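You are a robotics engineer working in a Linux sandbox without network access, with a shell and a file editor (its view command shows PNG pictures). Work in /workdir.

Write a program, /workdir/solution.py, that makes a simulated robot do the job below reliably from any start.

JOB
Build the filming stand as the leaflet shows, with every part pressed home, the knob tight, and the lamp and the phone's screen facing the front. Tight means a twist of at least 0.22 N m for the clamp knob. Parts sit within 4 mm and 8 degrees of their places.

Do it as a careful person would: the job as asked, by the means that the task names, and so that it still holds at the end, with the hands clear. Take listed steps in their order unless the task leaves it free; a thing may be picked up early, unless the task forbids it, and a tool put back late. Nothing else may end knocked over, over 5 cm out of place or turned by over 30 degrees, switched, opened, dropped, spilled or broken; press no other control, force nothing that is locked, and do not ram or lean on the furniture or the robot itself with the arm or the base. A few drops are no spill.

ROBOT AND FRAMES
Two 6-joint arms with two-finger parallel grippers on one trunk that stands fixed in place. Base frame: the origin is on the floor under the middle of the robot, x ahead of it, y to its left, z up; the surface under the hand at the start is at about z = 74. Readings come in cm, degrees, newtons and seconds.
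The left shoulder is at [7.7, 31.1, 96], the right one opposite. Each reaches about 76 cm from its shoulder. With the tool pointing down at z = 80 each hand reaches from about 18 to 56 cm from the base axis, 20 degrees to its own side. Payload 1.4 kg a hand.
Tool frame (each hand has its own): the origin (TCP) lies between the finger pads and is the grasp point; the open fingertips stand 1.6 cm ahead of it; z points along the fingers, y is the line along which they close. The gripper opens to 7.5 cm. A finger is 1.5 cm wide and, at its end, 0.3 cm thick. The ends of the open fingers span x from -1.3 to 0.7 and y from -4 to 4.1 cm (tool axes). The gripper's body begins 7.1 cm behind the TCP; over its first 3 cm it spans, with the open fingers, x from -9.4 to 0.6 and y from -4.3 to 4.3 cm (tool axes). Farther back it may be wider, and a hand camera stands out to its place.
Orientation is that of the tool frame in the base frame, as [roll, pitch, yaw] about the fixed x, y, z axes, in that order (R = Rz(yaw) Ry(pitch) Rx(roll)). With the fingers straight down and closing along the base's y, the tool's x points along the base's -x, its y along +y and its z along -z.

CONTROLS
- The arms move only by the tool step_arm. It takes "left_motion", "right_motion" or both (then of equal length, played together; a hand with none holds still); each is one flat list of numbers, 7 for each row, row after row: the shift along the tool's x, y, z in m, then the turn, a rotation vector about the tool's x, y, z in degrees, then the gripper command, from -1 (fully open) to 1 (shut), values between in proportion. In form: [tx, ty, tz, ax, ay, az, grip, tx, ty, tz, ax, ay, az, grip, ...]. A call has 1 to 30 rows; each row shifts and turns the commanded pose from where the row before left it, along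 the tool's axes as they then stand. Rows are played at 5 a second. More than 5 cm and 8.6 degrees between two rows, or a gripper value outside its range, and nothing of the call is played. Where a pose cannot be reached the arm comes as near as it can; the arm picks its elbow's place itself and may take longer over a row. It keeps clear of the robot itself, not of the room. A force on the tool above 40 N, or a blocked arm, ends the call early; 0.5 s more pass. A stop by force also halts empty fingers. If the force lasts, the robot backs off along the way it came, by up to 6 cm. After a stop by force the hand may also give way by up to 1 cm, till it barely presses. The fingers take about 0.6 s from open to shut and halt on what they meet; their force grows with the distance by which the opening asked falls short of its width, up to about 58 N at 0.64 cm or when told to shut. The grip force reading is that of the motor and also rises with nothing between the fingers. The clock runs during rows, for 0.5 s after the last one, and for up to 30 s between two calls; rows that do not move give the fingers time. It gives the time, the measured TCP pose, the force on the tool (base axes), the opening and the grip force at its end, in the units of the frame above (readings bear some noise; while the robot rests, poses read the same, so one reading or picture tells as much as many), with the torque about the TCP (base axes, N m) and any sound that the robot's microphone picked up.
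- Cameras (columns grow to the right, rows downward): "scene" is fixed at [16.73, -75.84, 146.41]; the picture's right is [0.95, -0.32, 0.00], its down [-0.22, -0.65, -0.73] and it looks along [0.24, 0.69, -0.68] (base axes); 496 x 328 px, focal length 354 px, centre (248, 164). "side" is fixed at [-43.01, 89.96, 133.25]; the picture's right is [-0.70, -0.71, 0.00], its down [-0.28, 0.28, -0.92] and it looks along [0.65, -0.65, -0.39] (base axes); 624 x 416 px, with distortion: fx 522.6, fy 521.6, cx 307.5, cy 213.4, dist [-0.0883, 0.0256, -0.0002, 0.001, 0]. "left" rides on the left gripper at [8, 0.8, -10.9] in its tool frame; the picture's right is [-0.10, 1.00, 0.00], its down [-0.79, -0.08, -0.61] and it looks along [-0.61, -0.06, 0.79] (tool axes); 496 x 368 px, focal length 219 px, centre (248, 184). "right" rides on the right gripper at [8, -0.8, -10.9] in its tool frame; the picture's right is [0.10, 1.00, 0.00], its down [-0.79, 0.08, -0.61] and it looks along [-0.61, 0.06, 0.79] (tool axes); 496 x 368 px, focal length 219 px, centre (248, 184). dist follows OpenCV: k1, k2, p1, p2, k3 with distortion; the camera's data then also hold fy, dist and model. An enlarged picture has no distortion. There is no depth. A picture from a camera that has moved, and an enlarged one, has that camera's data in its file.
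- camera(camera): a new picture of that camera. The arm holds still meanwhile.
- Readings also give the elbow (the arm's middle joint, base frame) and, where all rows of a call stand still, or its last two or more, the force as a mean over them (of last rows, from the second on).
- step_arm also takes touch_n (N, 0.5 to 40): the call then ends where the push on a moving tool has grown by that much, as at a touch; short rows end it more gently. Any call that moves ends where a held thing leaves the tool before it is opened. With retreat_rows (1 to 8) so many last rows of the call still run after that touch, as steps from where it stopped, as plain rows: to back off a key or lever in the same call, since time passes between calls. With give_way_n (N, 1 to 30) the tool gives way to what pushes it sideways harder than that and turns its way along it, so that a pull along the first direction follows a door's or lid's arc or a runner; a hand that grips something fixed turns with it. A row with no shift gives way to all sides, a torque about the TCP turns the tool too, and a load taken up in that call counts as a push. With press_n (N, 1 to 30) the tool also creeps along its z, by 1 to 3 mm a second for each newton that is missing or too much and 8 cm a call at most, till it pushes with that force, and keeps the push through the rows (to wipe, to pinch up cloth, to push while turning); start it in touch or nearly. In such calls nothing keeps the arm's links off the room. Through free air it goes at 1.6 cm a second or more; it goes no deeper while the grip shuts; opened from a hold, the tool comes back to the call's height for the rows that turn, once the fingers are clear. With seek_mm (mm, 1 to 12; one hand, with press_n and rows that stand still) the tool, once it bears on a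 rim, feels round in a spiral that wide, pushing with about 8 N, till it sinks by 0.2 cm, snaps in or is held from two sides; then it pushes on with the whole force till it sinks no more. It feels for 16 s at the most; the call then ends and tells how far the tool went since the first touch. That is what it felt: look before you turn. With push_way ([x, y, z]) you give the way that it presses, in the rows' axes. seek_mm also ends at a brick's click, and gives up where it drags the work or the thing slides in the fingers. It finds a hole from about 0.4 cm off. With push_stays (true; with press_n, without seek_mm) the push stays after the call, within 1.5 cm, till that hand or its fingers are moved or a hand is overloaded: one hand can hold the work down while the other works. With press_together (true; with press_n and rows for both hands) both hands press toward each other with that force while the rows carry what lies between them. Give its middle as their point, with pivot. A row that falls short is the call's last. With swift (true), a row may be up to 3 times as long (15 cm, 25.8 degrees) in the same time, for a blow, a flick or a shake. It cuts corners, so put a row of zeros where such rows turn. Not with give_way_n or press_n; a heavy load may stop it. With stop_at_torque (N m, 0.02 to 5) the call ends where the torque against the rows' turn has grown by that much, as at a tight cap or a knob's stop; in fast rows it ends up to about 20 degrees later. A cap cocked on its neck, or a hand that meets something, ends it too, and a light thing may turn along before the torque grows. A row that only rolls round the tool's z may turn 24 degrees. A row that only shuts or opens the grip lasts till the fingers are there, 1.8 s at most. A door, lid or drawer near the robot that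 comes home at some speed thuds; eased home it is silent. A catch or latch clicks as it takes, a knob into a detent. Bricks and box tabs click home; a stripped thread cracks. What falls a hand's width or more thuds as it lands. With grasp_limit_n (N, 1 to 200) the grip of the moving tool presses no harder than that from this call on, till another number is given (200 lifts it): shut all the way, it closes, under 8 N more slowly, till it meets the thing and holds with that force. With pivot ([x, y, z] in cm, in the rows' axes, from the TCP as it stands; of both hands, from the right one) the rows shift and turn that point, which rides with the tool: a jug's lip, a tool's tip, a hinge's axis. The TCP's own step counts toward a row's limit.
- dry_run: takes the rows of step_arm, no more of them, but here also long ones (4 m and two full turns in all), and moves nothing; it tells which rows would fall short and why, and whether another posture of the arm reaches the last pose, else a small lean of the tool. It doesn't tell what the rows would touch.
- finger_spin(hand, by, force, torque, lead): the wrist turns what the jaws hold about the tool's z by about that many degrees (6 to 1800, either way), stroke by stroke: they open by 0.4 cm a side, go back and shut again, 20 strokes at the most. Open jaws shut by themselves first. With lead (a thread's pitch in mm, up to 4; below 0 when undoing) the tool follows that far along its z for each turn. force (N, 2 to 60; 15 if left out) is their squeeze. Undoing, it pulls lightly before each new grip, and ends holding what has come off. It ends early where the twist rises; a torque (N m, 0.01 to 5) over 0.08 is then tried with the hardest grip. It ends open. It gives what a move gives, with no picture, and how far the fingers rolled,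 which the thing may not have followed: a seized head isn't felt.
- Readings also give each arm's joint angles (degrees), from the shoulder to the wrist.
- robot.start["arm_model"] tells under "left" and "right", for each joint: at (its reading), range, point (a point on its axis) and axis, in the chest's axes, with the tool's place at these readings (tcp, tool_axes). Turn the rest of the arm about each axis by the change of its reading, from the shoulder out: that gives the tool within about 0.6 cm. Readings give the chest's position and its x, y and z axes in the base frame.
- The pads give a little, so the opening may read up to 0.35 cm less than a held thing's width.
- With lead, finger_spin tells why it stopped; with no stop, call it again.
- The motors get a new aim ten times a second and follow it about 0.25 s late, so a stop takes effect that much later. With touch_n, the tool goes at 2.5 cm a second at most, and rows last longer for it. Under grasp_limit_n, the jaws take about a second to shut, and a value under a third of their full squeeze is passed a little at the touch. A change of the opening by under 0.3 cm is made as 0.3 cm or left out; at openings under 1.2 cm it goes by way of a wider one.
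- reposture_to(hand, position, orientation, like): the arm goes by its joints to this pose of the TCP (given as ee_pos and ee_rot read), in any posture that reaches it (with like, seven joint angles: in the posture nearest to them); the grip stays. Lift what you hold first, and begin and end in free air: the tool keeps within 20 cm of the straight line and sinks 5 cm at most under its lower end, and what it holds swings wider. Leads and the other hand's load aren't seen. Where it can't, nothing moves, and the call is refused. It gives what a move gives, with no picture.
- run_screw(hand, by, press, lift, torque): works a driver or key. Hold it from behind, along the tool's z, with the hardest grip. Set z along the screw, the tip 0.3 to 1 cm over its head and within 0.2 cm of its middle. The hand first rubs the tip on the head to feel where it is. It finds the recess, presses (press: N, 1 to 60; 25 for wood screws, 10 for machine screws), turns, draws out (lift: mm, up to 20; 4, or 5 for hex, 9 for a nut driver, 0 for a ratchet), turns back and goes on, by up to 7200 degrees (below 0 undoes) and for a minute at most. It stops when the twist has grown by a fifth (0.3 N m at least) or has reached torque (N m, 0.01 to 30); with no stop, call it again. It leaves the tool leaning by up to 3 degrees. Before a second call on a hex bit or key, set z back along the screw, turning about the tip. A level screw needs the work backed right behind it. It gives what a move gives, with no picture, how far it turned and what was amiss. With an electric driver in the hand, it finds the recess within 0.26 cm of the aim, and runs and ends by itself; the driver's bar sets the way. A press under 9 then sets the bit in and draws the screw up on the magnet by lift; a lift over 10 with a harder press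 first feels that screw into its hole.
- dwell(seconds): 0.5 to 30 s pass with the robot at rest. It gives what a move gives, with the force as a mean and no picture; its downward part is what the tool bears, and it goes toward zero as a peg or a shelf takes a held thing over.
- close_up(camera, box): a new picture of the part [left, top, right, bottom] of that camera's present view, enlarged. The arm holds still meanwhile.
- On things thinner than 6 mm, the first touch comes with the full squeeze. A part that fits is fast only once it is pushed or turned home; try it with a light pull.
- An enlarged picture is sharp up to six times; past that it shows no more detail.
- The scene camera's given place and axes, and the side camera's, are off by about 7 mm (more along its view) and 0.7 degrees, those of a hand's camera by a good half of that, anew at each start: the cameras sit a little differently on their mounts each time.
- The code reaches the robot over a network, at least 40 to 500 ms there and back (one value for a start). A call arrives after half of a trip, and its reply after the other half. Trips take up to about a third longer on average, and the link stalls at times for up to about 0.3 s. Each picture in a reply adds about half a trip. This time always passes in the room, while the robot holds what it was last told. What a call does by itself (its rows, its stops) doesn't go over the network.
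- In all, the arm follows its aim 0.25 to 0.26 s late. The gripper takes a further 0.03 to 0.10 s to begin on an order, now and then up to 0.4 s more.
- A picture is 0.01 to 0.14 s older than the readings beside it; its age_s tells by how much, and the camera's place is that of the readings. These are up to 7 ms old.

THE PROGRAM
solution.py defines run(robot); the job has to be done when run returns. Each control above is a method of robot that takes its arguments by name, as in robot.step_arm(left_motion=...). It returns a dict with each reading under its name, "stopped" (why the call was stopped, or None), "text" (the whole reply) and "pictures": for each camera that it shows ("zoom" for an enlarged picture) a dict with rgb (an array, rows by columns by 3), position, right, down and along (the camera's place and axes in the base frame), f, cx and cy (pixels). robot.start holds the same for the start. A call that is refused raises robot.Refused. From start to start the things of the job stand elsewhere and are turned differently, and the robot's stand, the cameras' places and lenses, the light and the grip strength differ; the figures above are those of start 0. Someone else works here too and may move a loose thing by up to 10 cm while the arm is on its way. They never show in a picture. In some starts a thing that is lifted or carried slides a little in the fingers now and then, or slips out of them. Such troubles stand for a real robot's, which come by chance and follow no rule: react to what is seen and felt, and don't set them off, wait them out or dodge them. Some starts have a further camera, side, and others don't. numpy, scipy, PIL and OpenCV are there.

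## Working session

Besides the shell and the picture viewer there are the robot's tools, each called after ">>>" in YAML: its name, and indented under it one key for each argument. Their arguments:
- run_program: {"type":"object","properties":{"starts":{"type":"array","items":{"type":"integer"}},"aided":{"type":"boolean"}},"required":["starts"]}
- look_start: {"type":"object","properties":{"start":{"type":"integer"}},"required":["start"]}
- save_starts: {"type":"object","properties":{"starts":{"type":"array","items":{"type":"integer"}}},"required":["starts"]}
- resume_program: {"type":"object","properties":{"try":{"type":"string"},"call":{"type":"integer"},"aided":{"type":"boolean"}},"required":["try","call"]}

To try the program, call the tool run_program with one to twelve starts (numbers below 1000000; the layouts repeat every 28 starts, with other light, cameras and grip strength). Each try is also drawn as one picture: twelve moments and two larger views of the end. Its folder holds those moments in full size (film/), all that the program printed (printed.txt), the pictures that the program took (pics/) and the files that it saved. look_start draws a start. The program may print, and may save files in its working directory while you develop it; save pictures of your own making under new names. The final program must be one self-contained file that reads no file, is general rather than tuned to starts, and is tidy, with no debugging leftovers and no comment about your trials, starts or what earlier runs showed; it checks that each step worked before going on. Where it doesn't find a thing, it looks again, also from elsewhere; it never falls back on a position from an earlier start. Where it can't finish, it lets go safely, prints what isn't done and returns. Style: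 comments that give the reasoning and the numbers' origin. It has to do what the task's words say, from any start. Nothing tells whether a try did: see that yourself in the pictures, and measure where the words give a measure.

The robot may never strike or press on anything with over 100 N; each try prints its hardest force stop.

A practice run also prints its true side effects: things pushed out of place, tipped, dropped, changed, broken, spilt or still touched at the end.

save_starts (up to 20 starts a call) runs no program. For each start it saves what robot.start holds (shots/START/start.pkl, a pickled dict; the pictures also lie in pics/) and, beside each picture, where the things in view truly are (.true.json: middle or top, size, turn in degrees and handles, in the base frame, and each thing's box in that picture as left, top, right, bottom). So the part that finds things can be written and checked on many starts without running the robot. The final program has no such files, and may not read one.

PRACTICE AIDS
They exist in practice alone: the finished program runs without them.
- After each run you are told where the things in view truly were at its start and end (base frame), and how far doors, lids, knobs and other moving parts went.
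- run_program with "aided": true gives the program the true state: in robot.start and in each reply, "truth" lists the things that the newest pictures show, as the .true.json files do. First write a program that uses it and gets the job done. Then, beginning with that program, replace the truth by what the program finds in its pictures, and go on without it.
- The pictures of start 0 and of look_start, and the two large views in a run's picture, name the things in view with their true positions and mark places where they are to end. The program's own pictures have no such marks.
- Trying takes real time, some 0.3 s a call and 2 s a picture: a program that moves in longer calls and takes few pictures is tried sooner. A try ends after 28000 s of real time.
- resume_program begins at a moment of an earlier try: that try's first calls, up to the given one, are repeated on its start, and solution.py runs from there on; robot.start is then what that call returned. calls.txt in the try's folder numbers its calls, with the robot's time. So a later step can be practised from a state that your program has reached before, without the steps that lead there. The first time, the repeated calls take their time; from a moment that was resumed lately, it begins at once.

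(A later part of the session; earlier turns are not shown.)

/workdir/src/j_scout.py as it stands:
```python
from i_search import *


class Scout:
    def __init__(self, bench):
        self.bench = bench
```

```bash
cd /workdir && for s in 12 18; do ./l2 $s . "^  o[0-9]\|settle\|cands\|CHECK\|^    \|aid.py\|width\|in hand" 150; done
```

```text
runs/030_start12
[10 t=24] GRASP sleeve left cost .9 slant 0 at [32.8 18.2 75.5] grip [-. -. 1.9]
[17 t=36] PUT [33.91 27.8 74.6]
[24 t=50] GRASP base left cost 1.8 slant 25 at [52.1 2.2 76.3] grip [-. 2.2 3.03]
 [39 t=88] dragged off [.47 .32 . . -. 1.57]
[41 t=92] STEP shutter remote
[44 t=101] GRASP shutter remote right cost 1.9 slant 0 at [32. -36.1 75.4] grip [-. . 2.25]
[51 t=111] FIT right cost 1.3 slant 1 short .0
 tap[64] aim [. -.01] hover [-.04 -.02] land [-.19 -.08] h -.61 rot [-.2 .3 .1]
 [64 t=127] sink off [-.19 -.08 -.01 -.22 .33 .07] h -.01 F [-.1, -.5, 4.9]
 [68 t=130] left high .04 true [35.2, 4.4, 76.7] yaw 94.0 tilt 0 est-true [.09 .04 -.06]
[68 t=130] STEP column
[70 t=134] GRASP column right cost 5.1 slant 3 at [31.4 -23.1 75.9] grip [-.7 . 6.]
[80 t=151] GRASP column left cost 4.1 slant 40 at [31.1 1.5 88.3] grip [-.06 -. 10.7]
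[97 t=182] FIT left cost .3 slant 4 short .0
 tap[116] aim [. .] hover [-.02 -.02] land [-.01 .04] h -.63 rot [-.2 .3 -.1]
 [117 t=206] sink off [.08 .07 .2 -.16 .04 .03] h .20 F [1.5, -.5, 4.5]
 [121 t=211.3] step_arm {} stopped: None {'heard': 'snap'}
 [123 t=213] push snap True lever 3.5
 [127 t=216] left high -.01 true [40.7, 11.6, 83.6] yaw 94.0 tilt 0 est-true [.04 .08 -.01]
[127 t=216] STEP sleeve
[127 t=216] GRASP sleeve left cost 3.2 slant 20 at [33.8 27.8 75.5] grip [. .24 1.86]
[135 t=232] FIT left cost 1.6 slant 20 short .0
 tap[150] aim [-. -.01] hover [-.01 .04] land [-.06 .05] h -.60 rot [.1 . -.2]
 [156 t=260] sink off [-.02 .04 .09 -.03 .24 -.13] h .09 F [.9, -.1, 4.1]
 [160 t=263] left high -.07 true [40.7, 11.6, 79.3] yaw 4.0 tilt 0 est-true [.07 -.01 -.09]
[160 t=263] STEP short arm
[162 t=270] GRASP short arm left cost 4.1 slant 5 at [55.5 25.4 75.6] grip [3.84 . 1.85]
[177 t=293] FIT left cost .9 slant 3 short .0
 tap[194] aim [-. -.01] hover [-.06 -.01] land [-.1 .03] h -.76 rot [-.2 .3 -.3]
 [198 t=322] sink off [-.08 .03 .2 -.13 .7 -.12] h .20 F [.7, -.2, 2.9]
 [202 t=326] left high -.01 true [40.5, 15.1, 81.1] yaw -86.0 tilt 3 est-true [.04 . -.03]
[202 t=326] STEP sleeve
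[204 t=330] GRASP sleeve left cost 3.0 slant 4 at [25.8 24.7 75.5] grip [-.06 . 1.9]
[215 t=349] FIT left cost 2.0 slant 4 short .9
 tap[229] aim [-.01 -.] hover [-.06 .03] land [-.01 .01] h -1.10 rot [-. .9 -.2]
 [232 t=370] sink off [.01 .04 .85 -.19 .16 .] h .85 F [1.0, -1.5, 3.6]
 [236 t=374] left high -.02 true [40.7, 11.7, 83.2] yaw -86.0 tilt 2 est-true [.08 -.1 -.1]
[236 t=374] STEP long arm
[238 t=380] GRASP long arm left cost 2.0 slant 5 at [46.8 31.4 75.6] grip [-.06 . 1.95]
[253 t=399] FIT left cost .9 slant 5 short .0
 tap[273] aim [-.01 .] hover [-. -.] land [.01 .06] h -.85 rot [-. .3 -.2]
 [275 t=426] sink off [-.07 .03 .03 .11 .61 -.14] h .02 F [.9, -1.2, 3.1]
 [279 t=429] left high -.01 true [41.0, 6.2, 84.9] yaw -86.0 tilt 3 est-true [.12 -.11 -.08]
[279 t=429] STEP sleeve
[281 t=436] GRASP sleeve left cost 2.0 slant 5 at [42.2 43.1 75.5] grip [-. .06 1.9]
[294 t=454] FIT left cost 1.0 slant 4 short .0
 tap[305] aim [. .] hover [.01 .04] land [. .05] h -.81 rot [-.1 -.1 .1]
 [307 t=471] sink off [.04 .03 .19 -.03 .08 .06] h .19 F [2.8, -.9, 3.0]
 [311 t=474] left high .01 true [40.7, 11.6, 87.0] yaw 94.0 tilt 3 est-true [.1 -.01 -.04]
[311 t=474] STEP medium arm
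[314 t=483] GRASP medium arm right cost 4.5 slant 30 at [27.3 -2.9 75.6] grip [.35 . 1.86]
[324 t=507] FIT right cost 2.2 slant 30 short .0
 tap[345] aim [. -.] hover [.03 -.04] land [.01 -.08] h -1.07 rot [-. .4 .]
 [346 t=536] sink off [.02 -.14 -.07 .07 .23 -.03] h -.05 F [6.6, 10.5, 3.4]
 [350 t=540] left high .18 true [37.0, 11.4, 88.8] yaw -86.0 tilt 4 est-true [.02 . .01]
[350 t=540] STEP clamp knob
[352 t=545] GRASP clamp knob left cost 2.4 slant 3 at [31.5 -13.9 75.6] grip [. . 1.9]
[371 t=581] PUT [30.39 -13.19 74.63]
[385 t=608] GRASP clamp knob left cost 2.1 slant 0 at [29.9 -12.1 75.6] grip [-. . 1.9]
[399 t=629] PUT [27.06 -12.4 74.63]
[407 t=644] GRASP clamp knob left cost 2.1 slant 0 at [26.9 -12.2 75.6] grip [-. -. 1.9]
[418 t=661] PUT [28.66 -13.76 74.63]
[425 t=674] GRASP clamp knob left cost 2.1 slant 0 at [28.5 -13.5 75.6] grip [. . 1.9]
[435 t=691] PUT [26.74 -11.57 74.63]
[443 t=703] GRASP clamp knob left cost 2.1 slant 0 at [26.6 -11.3 75.6] grip [-. . 1.9]
[454 t=719] PUT [30.39 -12.17 74.63]
[462 t=729] GRASP clamp knob left cost 2.1 slant 0 at [30.3 -12.1 75.6] grip [. -. 1.9]
[473 t=747] PUT [37.83 30.99 74.6]
Traceback (most recent call last):
 File "/workdir/src/k_job.py", line 309, in work
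 File "/workdir/src/k_job.py", line 287, in fit_part
 File "/workdir/src/k_job.py", line 133, in fetch
f_arm.Trouble: no way to carry the clamp knob

runs/030_start18
[10 t=22] GRASP shutter remote left cost .7 slant 0 at [29.9 1.4 75.4] grip [-. -. 2.25]
[17 t=33] PUT [34.39 31.13 74.6]
[24 t=46] GRASP base left cost 1.1 slant 10 at [46.1 2.2 76.3] grip [-. 2.38 3.09]
 [38 t=80] dragged off [-.42 .21 . -. . 2.12]
[40 t=84] STEP shutter remote
[40 t=84] GRASP shutter remote left cost 1.9 slant 0 at [34.2 31.3 75.4] grip [-. -. 2.25]
[48 t=96] FIT left cost 1.1 slant 0 short .0
 tap[67] aim [-.01 .] hover [-.02 .03] land [-.07 .07] h -.44 rot [-.2 .3 .2]
 [67 t=118] sink off [-.07 .07 .16 -.19 .3 .22] h .16 F [1.2, -.4, 7.4]
 [71 t=120] left high .08 true [33.1, 6.1, 76.7] yaw -88.0 tilt 0 est-true [-.08 -.1 -.02]
[71 t=120] STEP column
[75 t=136] GRASP column right cost 5.6 slant 30 at [55.7 -38.1 82.4] grip [.35 . 13.01]
[87 t=154] FIT right cost 4.0 slant 30 short .0
 tap[104] aim [. .01] hover [-.01 .07] land [-.02 .03] h .14 rot [.3 -.2 -.4]
 tap[108] aim [.03 -.03] hover [.03 .04] land [.05 -.02] h .17 rot [.2 -.3 -.3]
 tap[110] aim [-.06 -.04] hover [-.03 -.01] land [-.03 -.04] h .10 rot [.2 -.2 -.7]
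 tap[113] aim [.04 .09] hover [.07 .09] land [.11 .1] h .17 rot [.4 -.4 -.3]
 tap[117] aim [-.08 .04] hover [-.16 .04] land [-.09 .04] h .15 rot [.3 . -1.]
 tap[121] aim [.07 -.08] hover [.03 .04] land [-.05 -.05] h .04 rot [.3 -.2 -.3]
 tap[123] aim [.09 -.07] hover [.07 -.07] land [.12 -.06] h .16 rot [.2 -.5 -.4]
 tap[126] aim [-. .13] hover [-.02 .07] land [.12 .21] h .18 rot [.5 -.3 -.4]
 tap[138] aim [.01 -.02] hover [.05 .02] land [-.05 -.08] h .11 rot [.3 -.2 -.1]
 tap[141] aim [.02 .04] hover [-.01 -.02] land [.27 .28] h .06 rot [.7 -.6 .1]
 tap[145] aim [.02 .04] hover [.05 .07] land [.01 .02] h .11 rot [.4 -.3 .1]
 tap[147] aim [-.03 .12] hover [-.05 .09] land [.18 .32] h .15 rot [.8 -.4 -.3]
 tap[151] aim [-.03 .12] hover [.15 .28] land [.16 .29] h .16 rot [.7 -.4 -.2]
 tap[155] aim [-.03 .12] hover [.03 .18] land [.05 .15] h .03 rot [.5 -.2 -.3]
 tap[159] aim [.09 -.05] hover [.24 .11] land [-.02 -.16] h .06 rot [. -.2 -.3]
 tap[161] aim [.12 -.03] hover [.08 -.05] land [.14 -.03] h .13 rot [.2 -.4 -.3]
 tap[174] aim [.01 -.08] hover [-.06 -.18] land [-.18 -.33] h -.83 rot [-.5 .3 -.2]
 [177 t=266] sink off [-.18 -.34 .23 -.43 .3 -.28] h .23 F [6.4, 7.0, 6.4]
 [180 t=270.1] step_arm {} stopped: None {'heard': 'snap'}
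 [182 t=272] push snap True lever 4.2
 [186 t=276] left high .05 true [38.8, 13.0, 83.6] yaw -88.0 tilt 0 est-true [-.12 .02 .05]
[186 t=276] STEP sleeve
[190 t=289] GRASP sleeve left cost 3.2 slant 19 at [41.9 29.1 75.5] grip [.24 . 1.86]
[198 t=300] FIT left cost 1.5 slant 20 short .0
 tap[212] aim [.01 .] hover [. .04] land [-.06 .07] h -.84 rot [.2 . -.]
 [218 t=327] sink off [.07 .08 .09 .02 -.19 .15] h .09 F [-.9, .2, 4.1]
 [222 t=330] left high .01 true [38.7, 13.0, 79.3] yaw 92.0 tilt 0 est-true [.05 .01 .05]
[222 t=330] STEP short arm
[224 t=336] GRASP short arm left cost 3.3 slant 0 at [52.4 41. 75.6] grip [3.9 . 1.85]
[240 t=359] FIT left cost .7 slant 1 short .0
 tap[257] aim [-. .01] hover [.02 .02] land [-.08 .11] h -.97 rot [-.1 .2 .1]
 [262 t=390] sink off [-.04 .03 -.02 -.29 -.09 .09] h -.04 F [-.2, .8, 3.7]
 [266 t=393] left high .00 true [38.6, 16.5, 81.1] yaw -88.0 tilt 3 est-true [-.03 .03 .01]
[266 t=393] STEP sleeve
[268 t=398] GRASP sleeve left cost 2.7 slant 1 at [39. 38. 75.5] grip [. . 1.9]
[277 t=413] FIT left cost 1.8 slant 2 short .9
 tap[295] aim [-. -.01] hover [-.04 -.06] land [-.13 .07] h -.22 rot [-.3 -.1 .]
 tap[300] aim [.01 -.] hover [-.11 .06] land [-.12 .03] h -.25 rot [-.3 -.1 .2]
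 tap[305] aim [.02 -.01] hover [.01 -.03] land [-.12 .03] h -.24 rot [-.4 -.2 -.1]
 tap[310] aim [.03 -.01] hover [.15 -.13] land [-.14 .05] h -.33 rot [-.3 -. .1]
 tap[315] aim [.03 -.02] hover [-.13 .05] land [-.09 .] h -.25 rot [-.3 -. .]
 tap[320] aim [.05 -.01] hover [.09 -.04] land [-.05 .02] h -1.06 rot [-.2 .1 .]
 [323 t=471] sink off [-.02 . .81 -.38 -.1 .06] h .81 F [-.8, .5, 5.3]
 [327 t=473] left high .01 true [38.8, 13.0, 83.2] yaw 92.0 tilt 2 est-true [-.04 .02 -.03]
[327 t=473] STEP long arm
[329 t=480] GRASP long arm left cost 2.3 slant 5 at [58.8 24.6 75.6] grip [.06 . 1.95]
[345 t=505] FIT left cost .9 slant 6 short .0
 tap[368] aim [-.02 -.01] hover [-.27 .23] land [-.09 .06] h -1.12 rot [-.1 .3 .1]
 [371 t=541] sink off [-.09 .04 .01 -.18 .14 .07] h .03 F [-.8, .6, 2.0]
 [375 t=544] left high .03 true [38.9, 7.6, 84.9] yaw -88.0 tilt 3 est-true [.01 -.12 .02]
[375 t=544] STEP sleeve
[377 t=551] GRASP sleeve left cost 1.8 slant 0 at [32.4 44. 75.5] grip [-. . 1.9]
[387 t=564] FIT left cost .9 slant 1 short .0
 tap[403] aim [-. -.] hover [.01 .05] land [-.13 .16] h -.22 rot [. .2 -.1]
 tap[408] aim [-. -.01] hover [.07 -.02] land [-.16 .13] h -.23 rot [-.3 -.1 -.1]
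 tap[411] aim [-. -.01] hover [-.02 .03] land [-.09 .08] h -.25 rot [-.4 -.2 -.]
 tap[416] aim [. -.02] hover [.12 -.06] land [-.01 .02] h -.33 rot [-.5 -.3 .2]
 tap[421] aim [.02 -.05] hover [-.07 .05] land [-.06 .06] h -.32 rot [-.3 .1 .2]
 tap[426] aim [.02 -.06] hover [. -.] land [-.14 .06] h -.38 rot [-.4 -. .3]
 tap[431] aim [.02 -.06] hover [.04 -.06] land [-.06 .04] h -.86 rot [-.2 .1 .2]
 [433 t=622] sink off [-.01 .04 -.02 -.28 .08 .23] h -.02 F [1.5, -.1, 4.4]
 [437 t=625] left high .02 true [38.7, 13.0, 87.0] yaw 2.0 tilt 3 est-true [.02 -.01 -.01]
[437 t=625] STEP medium arm
[439 t=632] GRASP medium arm left cost 6.0 slant 45 at [60.5 7.4 75.6] grip [.49 . 1.74]
[455 t=658] FIT left cost 3.1 slant 45 short .0
 tap[472] aim [. .] hover [.13 -.09] land [-.08 .1] h -1.12 rot [-.1 .2 -.1]
 [473 t=680] sink off [.03 .1 -.03 -.15 -.14 .05] h -.04 F [-.9, -.5, 6.6]
 [477 t=684] left high .04 true [35.0, 12.9, 88.7] yaw -88.0 tilt 3 est-true [-.09 -.04 .04]
[477 t=684] STEP clamp knob
[480 t=696] GRASP clamp knob left cost 2.5 slant 2 at [38.4 -14.3 75.6] grip [. . 1.9]
[501 t=734] FIT left cost 1.3 slant 3 short .0
 tap[524] aim [. -.] hover [-.04 .09] land [-.19 .22] h -.13 rot [-.4 .4 -.1]
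 tap[529] aim [. -.] hover [.19 -.01] land [.05 .03] h -.81 rot [-.7 -. -.2]
 [532 t=778] sink off [.04 -.03 .57 -.72 -.44 -.33] h .57 F [2.5, .2, 14.4]
 [533 t=799.1] finger_spin {'hand': 'left', 'by': 1800, 'force': 15, 'torque': .3, 'lead': 1.25} stopped: the grip shut on nothing {'fingers rolled': 
 [538 t=803] left high .65 true [38.8, 13.0, 91.5] yaw 9.0 tilt 0 est-true [.03 .02 -.]
[538 t=803] GRASP clamp knob left cost 1.0 slant 16 at [38.8 13. 91.5] grip [-.24 . 1.86]
 [551 t=826] push snap False lever .3
 [555 t=829] left high .71 true [38.8, 13.0, 91.5] yaw 9.0 tilt 0 est-true [-.17 .03 .06]
[555 t=829] STEP cradle
[558 t=841] GRASP cradle right cost 11.2 slant 25 at [52.2 -21.2 75.4] grip [3.15 -1.14 2.4]
[570 t=866] GRASP cradle left cost 5.2 slant 55 at [28.6 -5.7 98.9] grip [-2.68 . 3.28]
[583 t=898] FIT left cost .7 slant 13 short .0
 tap[599] aim [-. -.] hover [.01 .05] land [-.08 .05] h -.58 rot [-.2 .2 .2]
 [600 t=918] sink off [-.04 .08 .21 -.05 .3 .22] h .21 F [-.1, .3, 6.6]
 [603 t=922.1] step_arm {} stopped: None {'heard': 'snap'}
 [605 t=924] push snap True lever .6
 [609 t=928] left high -.00 true [30.7, 12.7, 89.8] yaw 92.0 tilt 4 est-true [-.02 -.05 .03]
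[609 t=928] STEP lamp
[613 t=941] GRASP lamp right cost 8.6 slant 15 at [47.6 -40.2 75.6] grip [-. .66 4.06]
[622 t=955] PUT [46.79 -40.45 75.14]
[629 t=966] GRASP lamp right cost 6.1 slant 1 at [46.2 -44. 75.1] grip [. .7 3.2]
[648 t=1000] GRASP lamp left cost 4.5 slant 47 at [31.1 -10.7 86.3] grip [-.12 . 5.29]
[662 t=1031] FIT left cost .5 slant 9 short .0
 tap[678] aim [-. .01] hover [-.04 .06] land [.02 .06] h -.44 rot [-.2 .2 .1]
 [679 t=1054] sink off [-. .03 .15 -.2 .21 .04] h .15 F [.6, .0, 4.1]
 [682 t=1057.6] step_arm {} stopped: None {'heard': 'snap'}
 [684 t=1060] push snap True lever 2.5
 [688 t=1063] left high .00 true [39.2, 1.4, 87.5] yaw -87.0 tilt 3 est-true [-.02 -.03 .06]
[688 t=1063] STEP microphone
[692 t=1078] GRASP microphone right cost 6.8 slant 28 at [64. -32.5 75.4] grip [-.54 . 1.85]
[707 t=1104] GRASP microphone left cost 5.5 slant 63 at [43.7 -8.4 98.4] grip [-. .06 5.8]
[721 t=1135] FIT left cost .3 slant 5 short .0
 tap[735] aim [. .01] hover [-.01 .02] land [-.09 .01] h -.76 rot [.3 .3 .2]
 [736 t=1154] sink off [-.06 .05 .19 .27 .08 -.25] h .19 F [-1.3, -.7, 4.1]
 [739 t=1158.2] step_arm {} stopped: None {'heard': 'snap'}
 [741 t=1160] push snap True lever 3.0
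 [745 t=1164] left high -.06 true [38.4, 20.6, 83.7] yaw -88.0 tilt 2 est-true [-.01 -.01 .05]
[745 t=1164] STEP phone
[748 t=1175] GRASP phone right cost 2.2 slant 20 at [51.4 -13.9 78.6] grip [.24 . 6.06]
[759 t=1191] FIT right cost 1.2 slant 23 short .0
 tap[782] aim [-. -.01] hover [-.09 -.05] land [-.21 -.07] h -1.01 rot [-.9 .4 -.]
 [783 t=1225] sink off [-.2 -.07 .16 -.4 .08 -.01] h .16 F [7.0, 10.8, 4.0]
 [790 t=1234] push snap False lever 2.3
 [794 t=1237] left high .00 true [30.4, 12.6, 93.5] yaw -88.0 tilt 4 est-true [.02 -.11 .]
[794 t=1237] GRASP phone left cost 1.7 slant 14 at [30.4 12.5 93.5] grip [-.18 . 6.08]
 [813 t=1274] push snap False lever 1.3
 [817 t=1277] left high -.01 true [30.4, 12.6, 93.5] yaw -88.0 tilt 4 est-true [. -.15 -.01]
[817 t=1277] STEP windscreen
[821 t=1291] GRASP windscreen right cost 5.1 slant 1 at [33. -36. 76.2] grip [-.7 -. 1.3]
Traceback (most recent call last):
 File "/workdir/src/k_job.py", line 309, in work
 File "/workdir/src/k_job.py", line 287, in fit_part
 File "/workdir/src/k_job.py", line 119, in fetch
 File "/workdir/src/k_job.py", line 112, in lift
 File "/workdir/src/k_job.py", line 81, in take
 File "/workdir/src/k_job.py", line 76, in grasp
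f_arm.Trouble: the fingers did not close on the windscreen as planned
```

```bash
cd /workdir
grep "finger_spin" runs/030_start18/log.txt | cut -c1-600; grep "clamp knob sup" runs/030_start18/log.txt | tail -12 | cut -c1-170; grep -A12 "STEP windscreen" runs/030_start18/log.txt | cut -c1-170; grep -A12 "GRASP clamp knob" runs/030_start12/log.txt | grep "in hand\|width" | head -4
```

```text
  [533 t=799.1] finger_spin {'hand': 'left', 'by': 1800, 'force': 15, 'torque': 0.3, 'lead': 1.25} stopped: the grip shut on nothing {'fingers rolled': 200.0, 'strokes': 2}
  o161 [728] clamp knob sup 0.34 n 15 d [-0.07  0.14  0.02 -0.16  0.07 -0.16] true [38.8, 13.0, 91.5] yaw 9.0 tilt 0 est-true [-0.08  0.03  0.02]
  o162 [730] clamp knob sup 0.12 n 74 d [ 0.15 -0.21  0.12  0.15 -0.01  0.29] true [38.8, 13.0, 91.5] yaw 9.0 tilt 0 est-true [-0.08  0.03  0.02]
  o163 [731] clamp knob sup 0.00 n 0 d [0. 0. 0. 0. 0. 0.] true [38.8, 13.0, 91.5] yaw 9.0 tilt 0 est-true [-0.08  0.02  0.01]
  o164 [732] clamp knob sup 0.00 n 0 d [0. 0. 0. 0. 0. 0.] true [38.8, 13.0, 91.5] yaw 9.0 tilt 0 est-true [-0.08  0.02  0.01]
  o165 [744] clamp knob sup 0.00 n 0 d [0. 0. 0. 0. 0. 0.] true [38.8, 13.0, 91.5] yaw 9.0 tilt 0 est-true [-0.07  0.01  0.02]
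  o171 [762] clamp knob sup 0.70 n 48 d [-0.1  -0.3   0.14  0.41 -0.09  0.31] true [38.8, 13.0, 91.5] yaw 9.0 tilt 0 est-true [-0.04 -0.04 -0.04]
  o172 [769] clamp knob sup 0.71 n 68 d [-0.09 -0.14  0.08 -0.    0.04  0.02] true [38.8, 13.0, 91.5] yaw 9.0 tilt 0 est-true [-0.04 -0.06 -0.05]
  o173 [775] clamp knob sup 0.11 n 74 d [ 0.09 -0.07  0.16 -0.39 -0.1   0.04] true [38.8, 13.0, 91.5] yaw 9.0 tilt 0 est-true [-0.04 -0.06 -0.06]
  o174 [776] clamp knob sup 0.39 n 61 d [-0.39 -0.97  0.17  0.24 -0.07 -0.43] true [38.8, 13.0, 91.5] yaw 9.0 tilt 0 est-true [-0.05 -0.07 -0.03]
  o175 [777] clamp knob sup 0.67 n 10 d [-0.01 -0.01 -0.   -0.   -0.01 -0.  ] true [38.8, 13.0, 91.5] yaw 9.0 tilt 0 est-true [-0.05 -0.07 -0.03]
  o176 [793] clamp knob sup 0.69 n 47 d [-0.07 -0.11  0.1   0.25 -0.01  0.28] true [38.7, 13.0, 91.5] yaw 9.0 tilt 0 est-true [ 0.05 -0.07 -0.03]
  o179 [816] clamp knob sup 0.79 n 47 d [-0.09  0.13  0.2   0.17 -0.01  0.05] true [38.7, 13.0, 91.5] yaw 9.0 tilt 0 est-true [ 0.05 -0.07 -0.03]
[817 t=1277] STEP windscreen
  cands windscreen [0.23, 0.43, 0.24, 0.77]
  o181 [821] windscreen sup 0.77 n 129 d [-0.54 -0.01  0.24 -0.18  0.51 -8.93] true [33.1, -36.0, 76.1] yaw -175.0 tilt 89 est-true [-0.13  0.    0.09]
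[821 t=1291] GRASP windscreen right cost 5.1 slant 1 at [ 33.  -36.   76.2] grip [-0.7 -0.   1.3]
  o182 [823] windscreen sup 0.64 n 164 d [ 0.06 -0.06  0.03 -0.09 -0.07 -0.2 ] true [33.1, -36.0, 76.1] yaw -175.0 tilt 89 est-true [-0.1  -0.03  0.1 ]
  settle 0 calls: [ 0.01 -0.04 -0.32  0.05 -0.06  0.09] -> [ 0.01 -0.04 -0.32  0.05 -0.06  0.09]
  settle 2 calls: [ 0.35 -0.16 -0.13  0.05 -0.11  0.1 ] -> [ 0.07 -0.05 -0.05  0.33  0.55  0.14]
Traceback (most recent call last):
  File "/workdir/dev/aid.py", line 56, in main
    patch();Job(Proxy(robot)).work()
            ~~~~~~~~~~~~~~~~~~~~~~^^
  File "/workdir/src/k_job.py", line 309, in work
    self.fit_part(kind, goal)
```

```bash
cd /workdir; ls; wc -l src/*.py dev/*.py
```

```text
dev
l2
lg
pics
py
runs
s2
shots
sj
solution.py
src
start0
v
   261 src/a_geom.py
   196 src/b_vision.py
    88 src/c_kinematics.py
   173 src/d_parts.py
   111 src/e_belief.py
   181 src/f_arm.py
   254 src/g_bench.py
   432 src/h_plan.py
   360 src/i_search.py
     6 src/j_scout.py
   311 src/k_job.py
    57 dev/aid.py
    15 dev/crop.py
    30 dev/cstat.py
    18 dev/dbg.py
    46 dev/dimfit.py
    25 dev/e1.py
    71 dev/exp.py
    33 dev/fd2.py
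    31 dev/fitdims.py
    31 dev/gt.py
    73 dev/harness.py
    86 dev/k0.py
    10 dev/load.py
    35 dev/mklay.py
    12 dev/mont.py
    33 dev/offline.py
    30 dev/parts0.py
    12 dev/s1.py
    27 dev/s2.py
    43 dev/simjob.py
    23 dev/sites.py
    24 dev/sites2.py
    17 dev/sites3.py
    26 dev/sites4.py
     8 dev/t5.py
    13 dev/t6.py
    20 dev/t7.py
    11 dev/t8.py
    16 dev/t9.py
    14 dev/tl.py
    20 dev/trunk.py
     5 dev/tv.py
  3288 total
```

```bash
cd /workdir; cat src/k_job.py
```

```text
from j_scout import *

# --------------------------------------------------------------------------------------
# The job.
# --------------------------------------------------------------------------------------
SLIP = spread(0.5, 0.05, 0.5, 2, 9, 2)            # how a thing may slide between the pads, in the tool's axes
NUDGE = spread(0.8, 0.8, 0, 0, 0, 8)              # how a thing may be pushed about on the table
SEATED = spread(0.04, 0.04, 0.04, 0.6, 0.6, 1.5)  # the play of a part in its seat
HUNG_UP = spread(0.05, 0.05, 1.5, 2, 2, 2)        # how a part may stick on its way to its seat


def in_axes(T, cov):
    return turned(T) @ cov @ turned(T).T


class Job:
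    def __init__(self, robot):
        self.robot, self.bench = robot, Bench(robot)
        self.planner, self.scout = Planner(self.bench), Scout(self.bench)
        self.placed, self.built = {}, []

    # ---- looking while at work

    def look_at_load(self, arm, guesses=()):
        """Check that the hand still holds its load, and see how. guesses: other poses that it may have in the hand."""
        bench, thing = self.bench, arm.load
        if arm.width < 0.4:
            raise Trouble(f"the {thing.name} is not in the hand")
        view = bench.picture(arm.side, thing.corners, 1 + len(guesses) / 3)
        if len(guesses):
            cov = spread(0.25, 0.1, 0.25, 4, 4, 4)
            best = max((fit([view], [(thing.kind.shape, np.eye(4))], arm.T @ local, in_axes(arm.T, cov)) for local in guesses),
                       key=lambda result: result.support)
            thing.reset(arm, inv(arm.T) @ best.T, cov / 4)
        if bench.observe(view, thing, jump=SLIP).support < 0.35:
            raise Trouble(f"the {thing.name} does not sit in the hand as it should")

    def look_at_stand(self, arm, points=None, margin=1.0, jump=None, camera=None):
        """Fit the held part and all built parts in one picture, so that the camera's errors cancel."""
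        view = self.bench.picture(camera or arm.side, points, margin)
        fits = [self.bench.observe(view, thing, jump=jump if thing.kind is BASE else None) for thing in self.built]
        if arm.load:
            self.bench.observe(view, arm.load, jump=None if camera else SLIP)
        return sum(f.support * f.count for f in fits) / (1 + sum(f.count for f in fits))

    # ---- taking and letting go

    def grasp(self, thing, pick):
        """Come in along the fingers, close them on the thing, and check the width."""
        bench, arm = self.bench, pick.arm
        offered = isinstance(thing.parent, Arm)
        if not offered:
            bench.park(bench.other(arm))
        arm.opening = pick.opening
        bench.go(arm, thing.T @ pick.grasp @ shift(z=-STAND_OFF if offered else -BACK))
        for back in (BACK, 2) if offered else (2,):
            view, before = bench.picture(arm.side, thing.corners, 2.5 if back == BACK else 1.5), thing.T
            if bench.observe(view, thing, jump=SLIP if offered else NUDGE if bench.loose(thing) else None).support < 0.35:
                thing.checked = False
                raise Trouble(f"the {thing.name} is not where it was")
            if not offered and np.linalg.norm(thing.corners - apply(before, thing.kind.body.corners), axis=1).max() > 2.5:
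                raise Trouble(f"the {thing.name} has moved")
            if not arm.line(thing.T @ pick.grasp @ shift(z=-back), 0.3):
                raise Trouble(f"the hand was stopped short of the {thing.name}")
        T = thing.T @ pick.grasp
        arm.settle(T @ shift(z=-2), T[:3, 3], in_axes(T, spread(0.2, 0.15, 0.4, 2, 2, 2)))
        if not arm.line(T, 0.3):
            raise Trouble(f"the hand was stopped short of the {thing.name}")
        arm.settle(T, T[:3, 3], in_axes(T, spread(0.15, 0.12, 0.12, 2, 2, 2)))
        arm.grip(0, thing.kind.squeeze)
        # The pads give, so the opening reads up to 0.35 cm less than the width. Foam gives more, and
        # what is pinched askew may swing square.
        least = 0.4 * pick.width if pick.skewed or thing.kind is WINDSCREEN else pick.width - 0.5
        if not least < arm.width < pick.width + 0.25:
            thing.checked = False
            raise Trouble(f"the fingers did not close on the {thing.name} as planned")

    def take(self, thing, pick):
        """Grasp a thing and lift it clear of where it lay or stood, or have the other hand let go of it."""
        arm, giver = pick.arm, thing.parent if isinstance(thing.parent, Arm) else None
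        self.grasp(thing, pick)
        if giver:
            self.let_go(giver, arm, STAND_OFF)
        else:
            thing.hand_to(arm)
        # The pads square the thing up and centre it.
        held, middle = thing.local, apply(thing.local @ pick.grasp, PAD * Z)
        axes = np.array([way * held[:3, :3] @ axis for _, axis, _, _ in thing.kind.grips for way in (1, -1)])
        across = axes[axes[:, 1].argmax()] if pick.skewed else (held @ pick.grasp)[:3, 1]
        squared = shift(y=-middle[1]) @ about(middle, swing(across, Y)) @ held
        thing.reset(arm, squared, spread(0.15, 0.05, 0.15, 1, 2, 1))
        arm.load = thing
        if giver:
            self.bench.park(giver)
        elif not arm.line(shift(z=3) @ arm.T, 0.3):
            raise Trouble(f"the {thing.name} did not come up freely")
        self.look_at_load(arm, slide(held, squared, 4) if pick.skewed else ())

    def let_go(self, arm, parent, back=BACK):
        """Open just enough to leave, and draw back along the fingers."""
        thing, arm.load = arm.load, None
        if thing:
            thing.hand_to(parent)
        arm.grip(arm.width + 1.2)
        arm.line(arm.T @ shift(z=-back))

    def lift(self, thing, goal=None):
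        self.scout.inspect(thing)
        pick = self.planner.pick(thing, goal)
        if pick is None:
            raise Trouble(f"no way to take the {thing.name}")
        self.take(thing, pick)

    def fetch(self, thing, goal):
        """Get a part into a grasp with which it can be fitted."""
        bench, planner = self.bench, self.planner
        for _ in range(6):
            if not isinstance(thing.parent, Arm):
                self.lift(thing, goal)
            arm = thing.parent
            direct = planner.direct(arm, goal)
            meeting, pick = planner.meeting(arm, goal) if direct.cost > PASS + 4 else (None, None)
            cost = min(direct.cost, pick.cost if pick else np.inf)
            spot = planner.putting(arm, goal) if thing.kind.steady and cost > PUT + 4 else None
            if spot and spot.cost < cost:
                self.set_down(spot)
            elif cost < direct.cost:
                bench.go(arm, meeting @ inv(thing.local))
                self.look_at_load(arm)
                self.take(thing, pick)
            elif cost < np.inf:
                return direct
        raise Trouble(f"no way to carry the {thing.name}")

    def tool_at(self, plan, height):
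        """The tool's pose at which its load is this far above its goal."""
        return shift(z=height) @ plan.T @ inv(plan.arm.load.local)

    def height(self, plan):
        """How far the load is above its goal."""
        return plan.arm.load.middle[2] - apply(plan.T, plan.arm.load.kind.shape.middle)[2]

    def set_down(self, plan):
        bench, arm = self.bench, plan.arm
        thing = arm.load
        bench.park(bench.other(arm))
        bench.go(arm, self.tool_at(plan, 2))
        self.look_at_load(arm)
        arm.line(self.tool_at(plan, 1), 0.2)
        arm.settle(self.tool_at(plan, 1), thing.middle, spread(0.4, 0.4, 0.3, 1.5, 1.5, 3))
        arm.line(self.tool_at(plan, plan.short or -0.25), 0.12)
        self.let_go(arm, bench.room)
        bench.lay(thing)
        thing.loosen(spread(0.15, 0.15, 0.5, 4, 4, 2))
        bench.rests_like(thing, plan.T)
        thing.checked = bench.observe(bench.picture(arm.side, thing.corners, 1.5), thing, jump=NUDGE).support > 0.45

    def put_aside(self, thing):
        if not isinstance(thing.parent, Arm):
            self.lift(thing)
        spot = self.planner.putting(thing.parent)
        if spot is None:
            raise Trouble(f"no room to put the {thing.name} down")
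        self.set_down(spot)

    # ---- the base

    def drag(self, base, pick, path):
        """Slide the base along a path. It weighs 2.6 kg, of which the hand bears its payload of 1.4."""
        bench, arm = self.bench, pick.arm
        self.grasp(base, pick)
        base.hand_to(arm)
        arm.load = base
        # The rest of its weight makes 7 N of friction, and twists the wrist by 4 degrees.
        twist = sum(between(A, B)[5] for A, B in zip(path, path[1:]))
        beyond = path[-1] @ turn(Z, np.clip(math.degrees(twist) / 2, -4, 4))
        way = (path[-1, :3, 3] - path[0, :3, 3]) * (1, 1, 0)
        # Much faster than 1 cm a second, the base chatters and takes the board along.
        arm.follow(arm.joints(np.array([*path[1:], beyond]) @ inv(base.local)), 0.13, force=7 * way / max(norm(way), 6))
        arm.load = None
        bench.lay(base)
        arm.play([arm.rest(arm.q)] * 2)
        self.let_go(arm, None)
        base.loosen(spread(0.6, 0.6, 1, 5, 5, 3))
        bench.rests_like(base, path[0])
        bench.board.loosen(spread(0.4, 0.4, 0, 0, 0, 0.6))
        base.checked = False

    def move_base(self):
        bench, base = self.bench, self.bench.all(BASE)[0]
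        for _ in range(8):
            self.scout.inspect(base)
            path, blocking = self.planner.base_path(base)
            bench.reserved = [(BASE.body, T) for T in ([base.T] if path is None else path[::2])]
            for thing in sorted(blocking, key=lambda t: -t.middle[2]):
                self.put_aside(thing)
            if path is None:
                break
            self.drag(base, *self.planner.dragging(base, path))
        bench.reserved = [(Shape(box(28, 20, 0, 20, "black", (2, 0)), None), base.T)]
        self.built.append(base)

    # ---- fitting a part

    def hover(self, plan, gap, slack, aside=(0, 0), tries=6):
        """Hold the load's lower end a gap over its mate's mouth, to within some slack."""
        arm, depth = plan.arm, plan.goal.depth
        T = shift(*aside) @ self.tool_at(plan, depth + gap)
        if abs(self.height(plan) - depth - gap) > 0.3:
            arm.line(T, 0.2)
        arm.settle(T, plan.T[:3, 3] + depth * Z, spread(slack, slack, 3 * slack, *[16 * slack] * 3), tries)

    def line_up(self, plan):
        """Bring the load just over its mate's mouth, and see from all sides how the two stand."""
        arm, mouth = plan.arm, plan.T[:3, 3] + plan.goal.depth * Z
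        self.hover(plan, 0.8, 0.15)
        self.look_at_stand(arm, np.vstack([plan.goal.parent.corners, arm.load.corners]))
        self.hover(plan, 0.4, 0.1)
        for camera in self.bench.eyes.keys() - SIDES:
            self.look_at_stand(arm, mouth[None], 6, camera=camera)
        self.look_at_stand(arm, mouth + np.outer((2.5, -1.5), Z), 3)

    def tap(self, plan, aside):
        """Lower the load lightly a little aside of the mouth's middle; returns where it lands."""
        arm = plan.arm
        self.hover(plan, 0.3, 0.05, aside, 3)
        arm.line(shift(*aside) @ self.tool_at(plan, plan.goal.depth - 0.75), 0.1, force=-Z)
        return arm.load.T[:2, 3] - plan.T[:2, 3]

    def enter(self, plan):
        """Bring the load's lower end into its mate.

        The parts have no chamfers and about 1 mm of play, and the cameras are as far out. The wrist is too soft
        to slide a part about on a rim, so it is tapped down, each time where the mouth now most likely is.
        """
        bench, arm, goal = self.bench, plan.arm, plan.goal
        bench.park(bench.other(arm))
        bench.go(arm, self.tool_at(plan, goal.rise + 1))
        self.look_at_load(arm)
        self.look_at_stand(arm, jump=NUDGE)
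        self.hover(plan, goal.rise - goal.depth, 0.15)
        for doubt in (0.08, 0.12, 0.16):
            self.line_up(plan)
            mouths = doubt * RANDOM.normal(size=(600, 2))
            odds, near = np.ones(600), np.exp(-((mouths[:, None] - mouths) ** 2).sum(2) / (2 * 0.06 ** 2))
            for _ in range(8):
                landed = self.tap(plan, mouths[(near @ odds).argmax()])
                if self.height(plan) < goal.depth - min(0.42, goal.depth / 2):
                    return
                odds *= 1 - 0.9 * np.exp(-((mouths - landed) ** 2).sum(1) / (2 * 0.06 ** 2))
        raise Trouble(f"the {arm.load.name} does not go in")

    def sink(self, plan):
        """Slide the load down in short strokes, each aimed at the mate's axis anew."""
        arm, stuck = plan.arm, 0
        while stuck < 3 and self.height(plan) > plan.short + 0.25:
            before = self.height(plan)
            arm.line(self.tool_at(plan, max(plan.short - 0.1, before - 2)), 0.2, force=-3 * stuck * Z)
            stuck = stuck + 1 if self.height(plan) > before - 0.15 else 0

    def push(self, arm, most=32):
        """Push straight down, ever harder, until a snap is heard. Returns whether it was."""
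        arm.heard.clear()
        for force in (*np.arange(8, most, 6), most):
            if not arm.play([arm.rest(arm.q, -(force - step) * Z) for step in (3, 0, 0)]) or any("snap" in sound for sound in arm.heard):
                break
        arm.play([arm.rest(arm.q, -share * force * Z) for share in (0.5, 0.2)])
        arm.play([arm.rest(arm.q)])
        return any("snap" in sound for sound in arm.heard)

    def tighten(self, arm):
        arm.take(self.robot.finger_spin(hand=arm.side, by=1800, force=15, torque=0.3, lead=1.25))
        arm.aim = None

    def leave(self, arm, thing, goal):
        """Let go of a part in its seat and look at it; returns how far above its place it is."""
        self.let_go(arm, goal.parent)
        symmetry = min(thing.kind.symmetries, key=lambda S: apart(goal.T @ S, thing.T)[1])
        thing.reset(goal.parent, goal.local @ symmetry, SEATED)
        self.look_at_stand(arm, thing.corners, 3)
        self.bench.observe(self.bench.picture(arm.side, thing.corners, 2), thing, jump=HUNG_UP)
        return thing.local[2, 3] - goal.local[2, 3]

    def fit_part(self, kind, goal):
        bench = self.bench
        thing = min((t for t in bench.all(kind) if t not in self.built), key=lambda t: norm(t.middle - goal.T[:3, 3]))
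        plan = self.fetch(thing, goal)
        arm = plan.arm
        self.enter(plan)
        self.sink(plan)
        home = goal.finish == "slide"
        if goal.finish == "turn":
            home = self.tighten(arm)
        elif goal.finish == "press" and wrist_lever(arm.T) < 7:
            home = self.push(arm)
        high = self.leave(arm, thing, goal)
        if high > 0.25 or not home and goal.finish == "press":
            pick = self.planner.pressing(thing)
            self.grasp(thing, pick)
            self.push(pick.arm)
            self.leave(pick.arm, thing, goal)
        self.built.append(thing)
        self.placed[kind] = thing

    def work(self):
        self.scout.survey()
        self.move_base()
        for kind, goal in leaflet(self.built[0], self.placed):
            self.fit_part(kind, goal)
        for arm in self.bench.arms.values():
            self.bench.park(arm)
```

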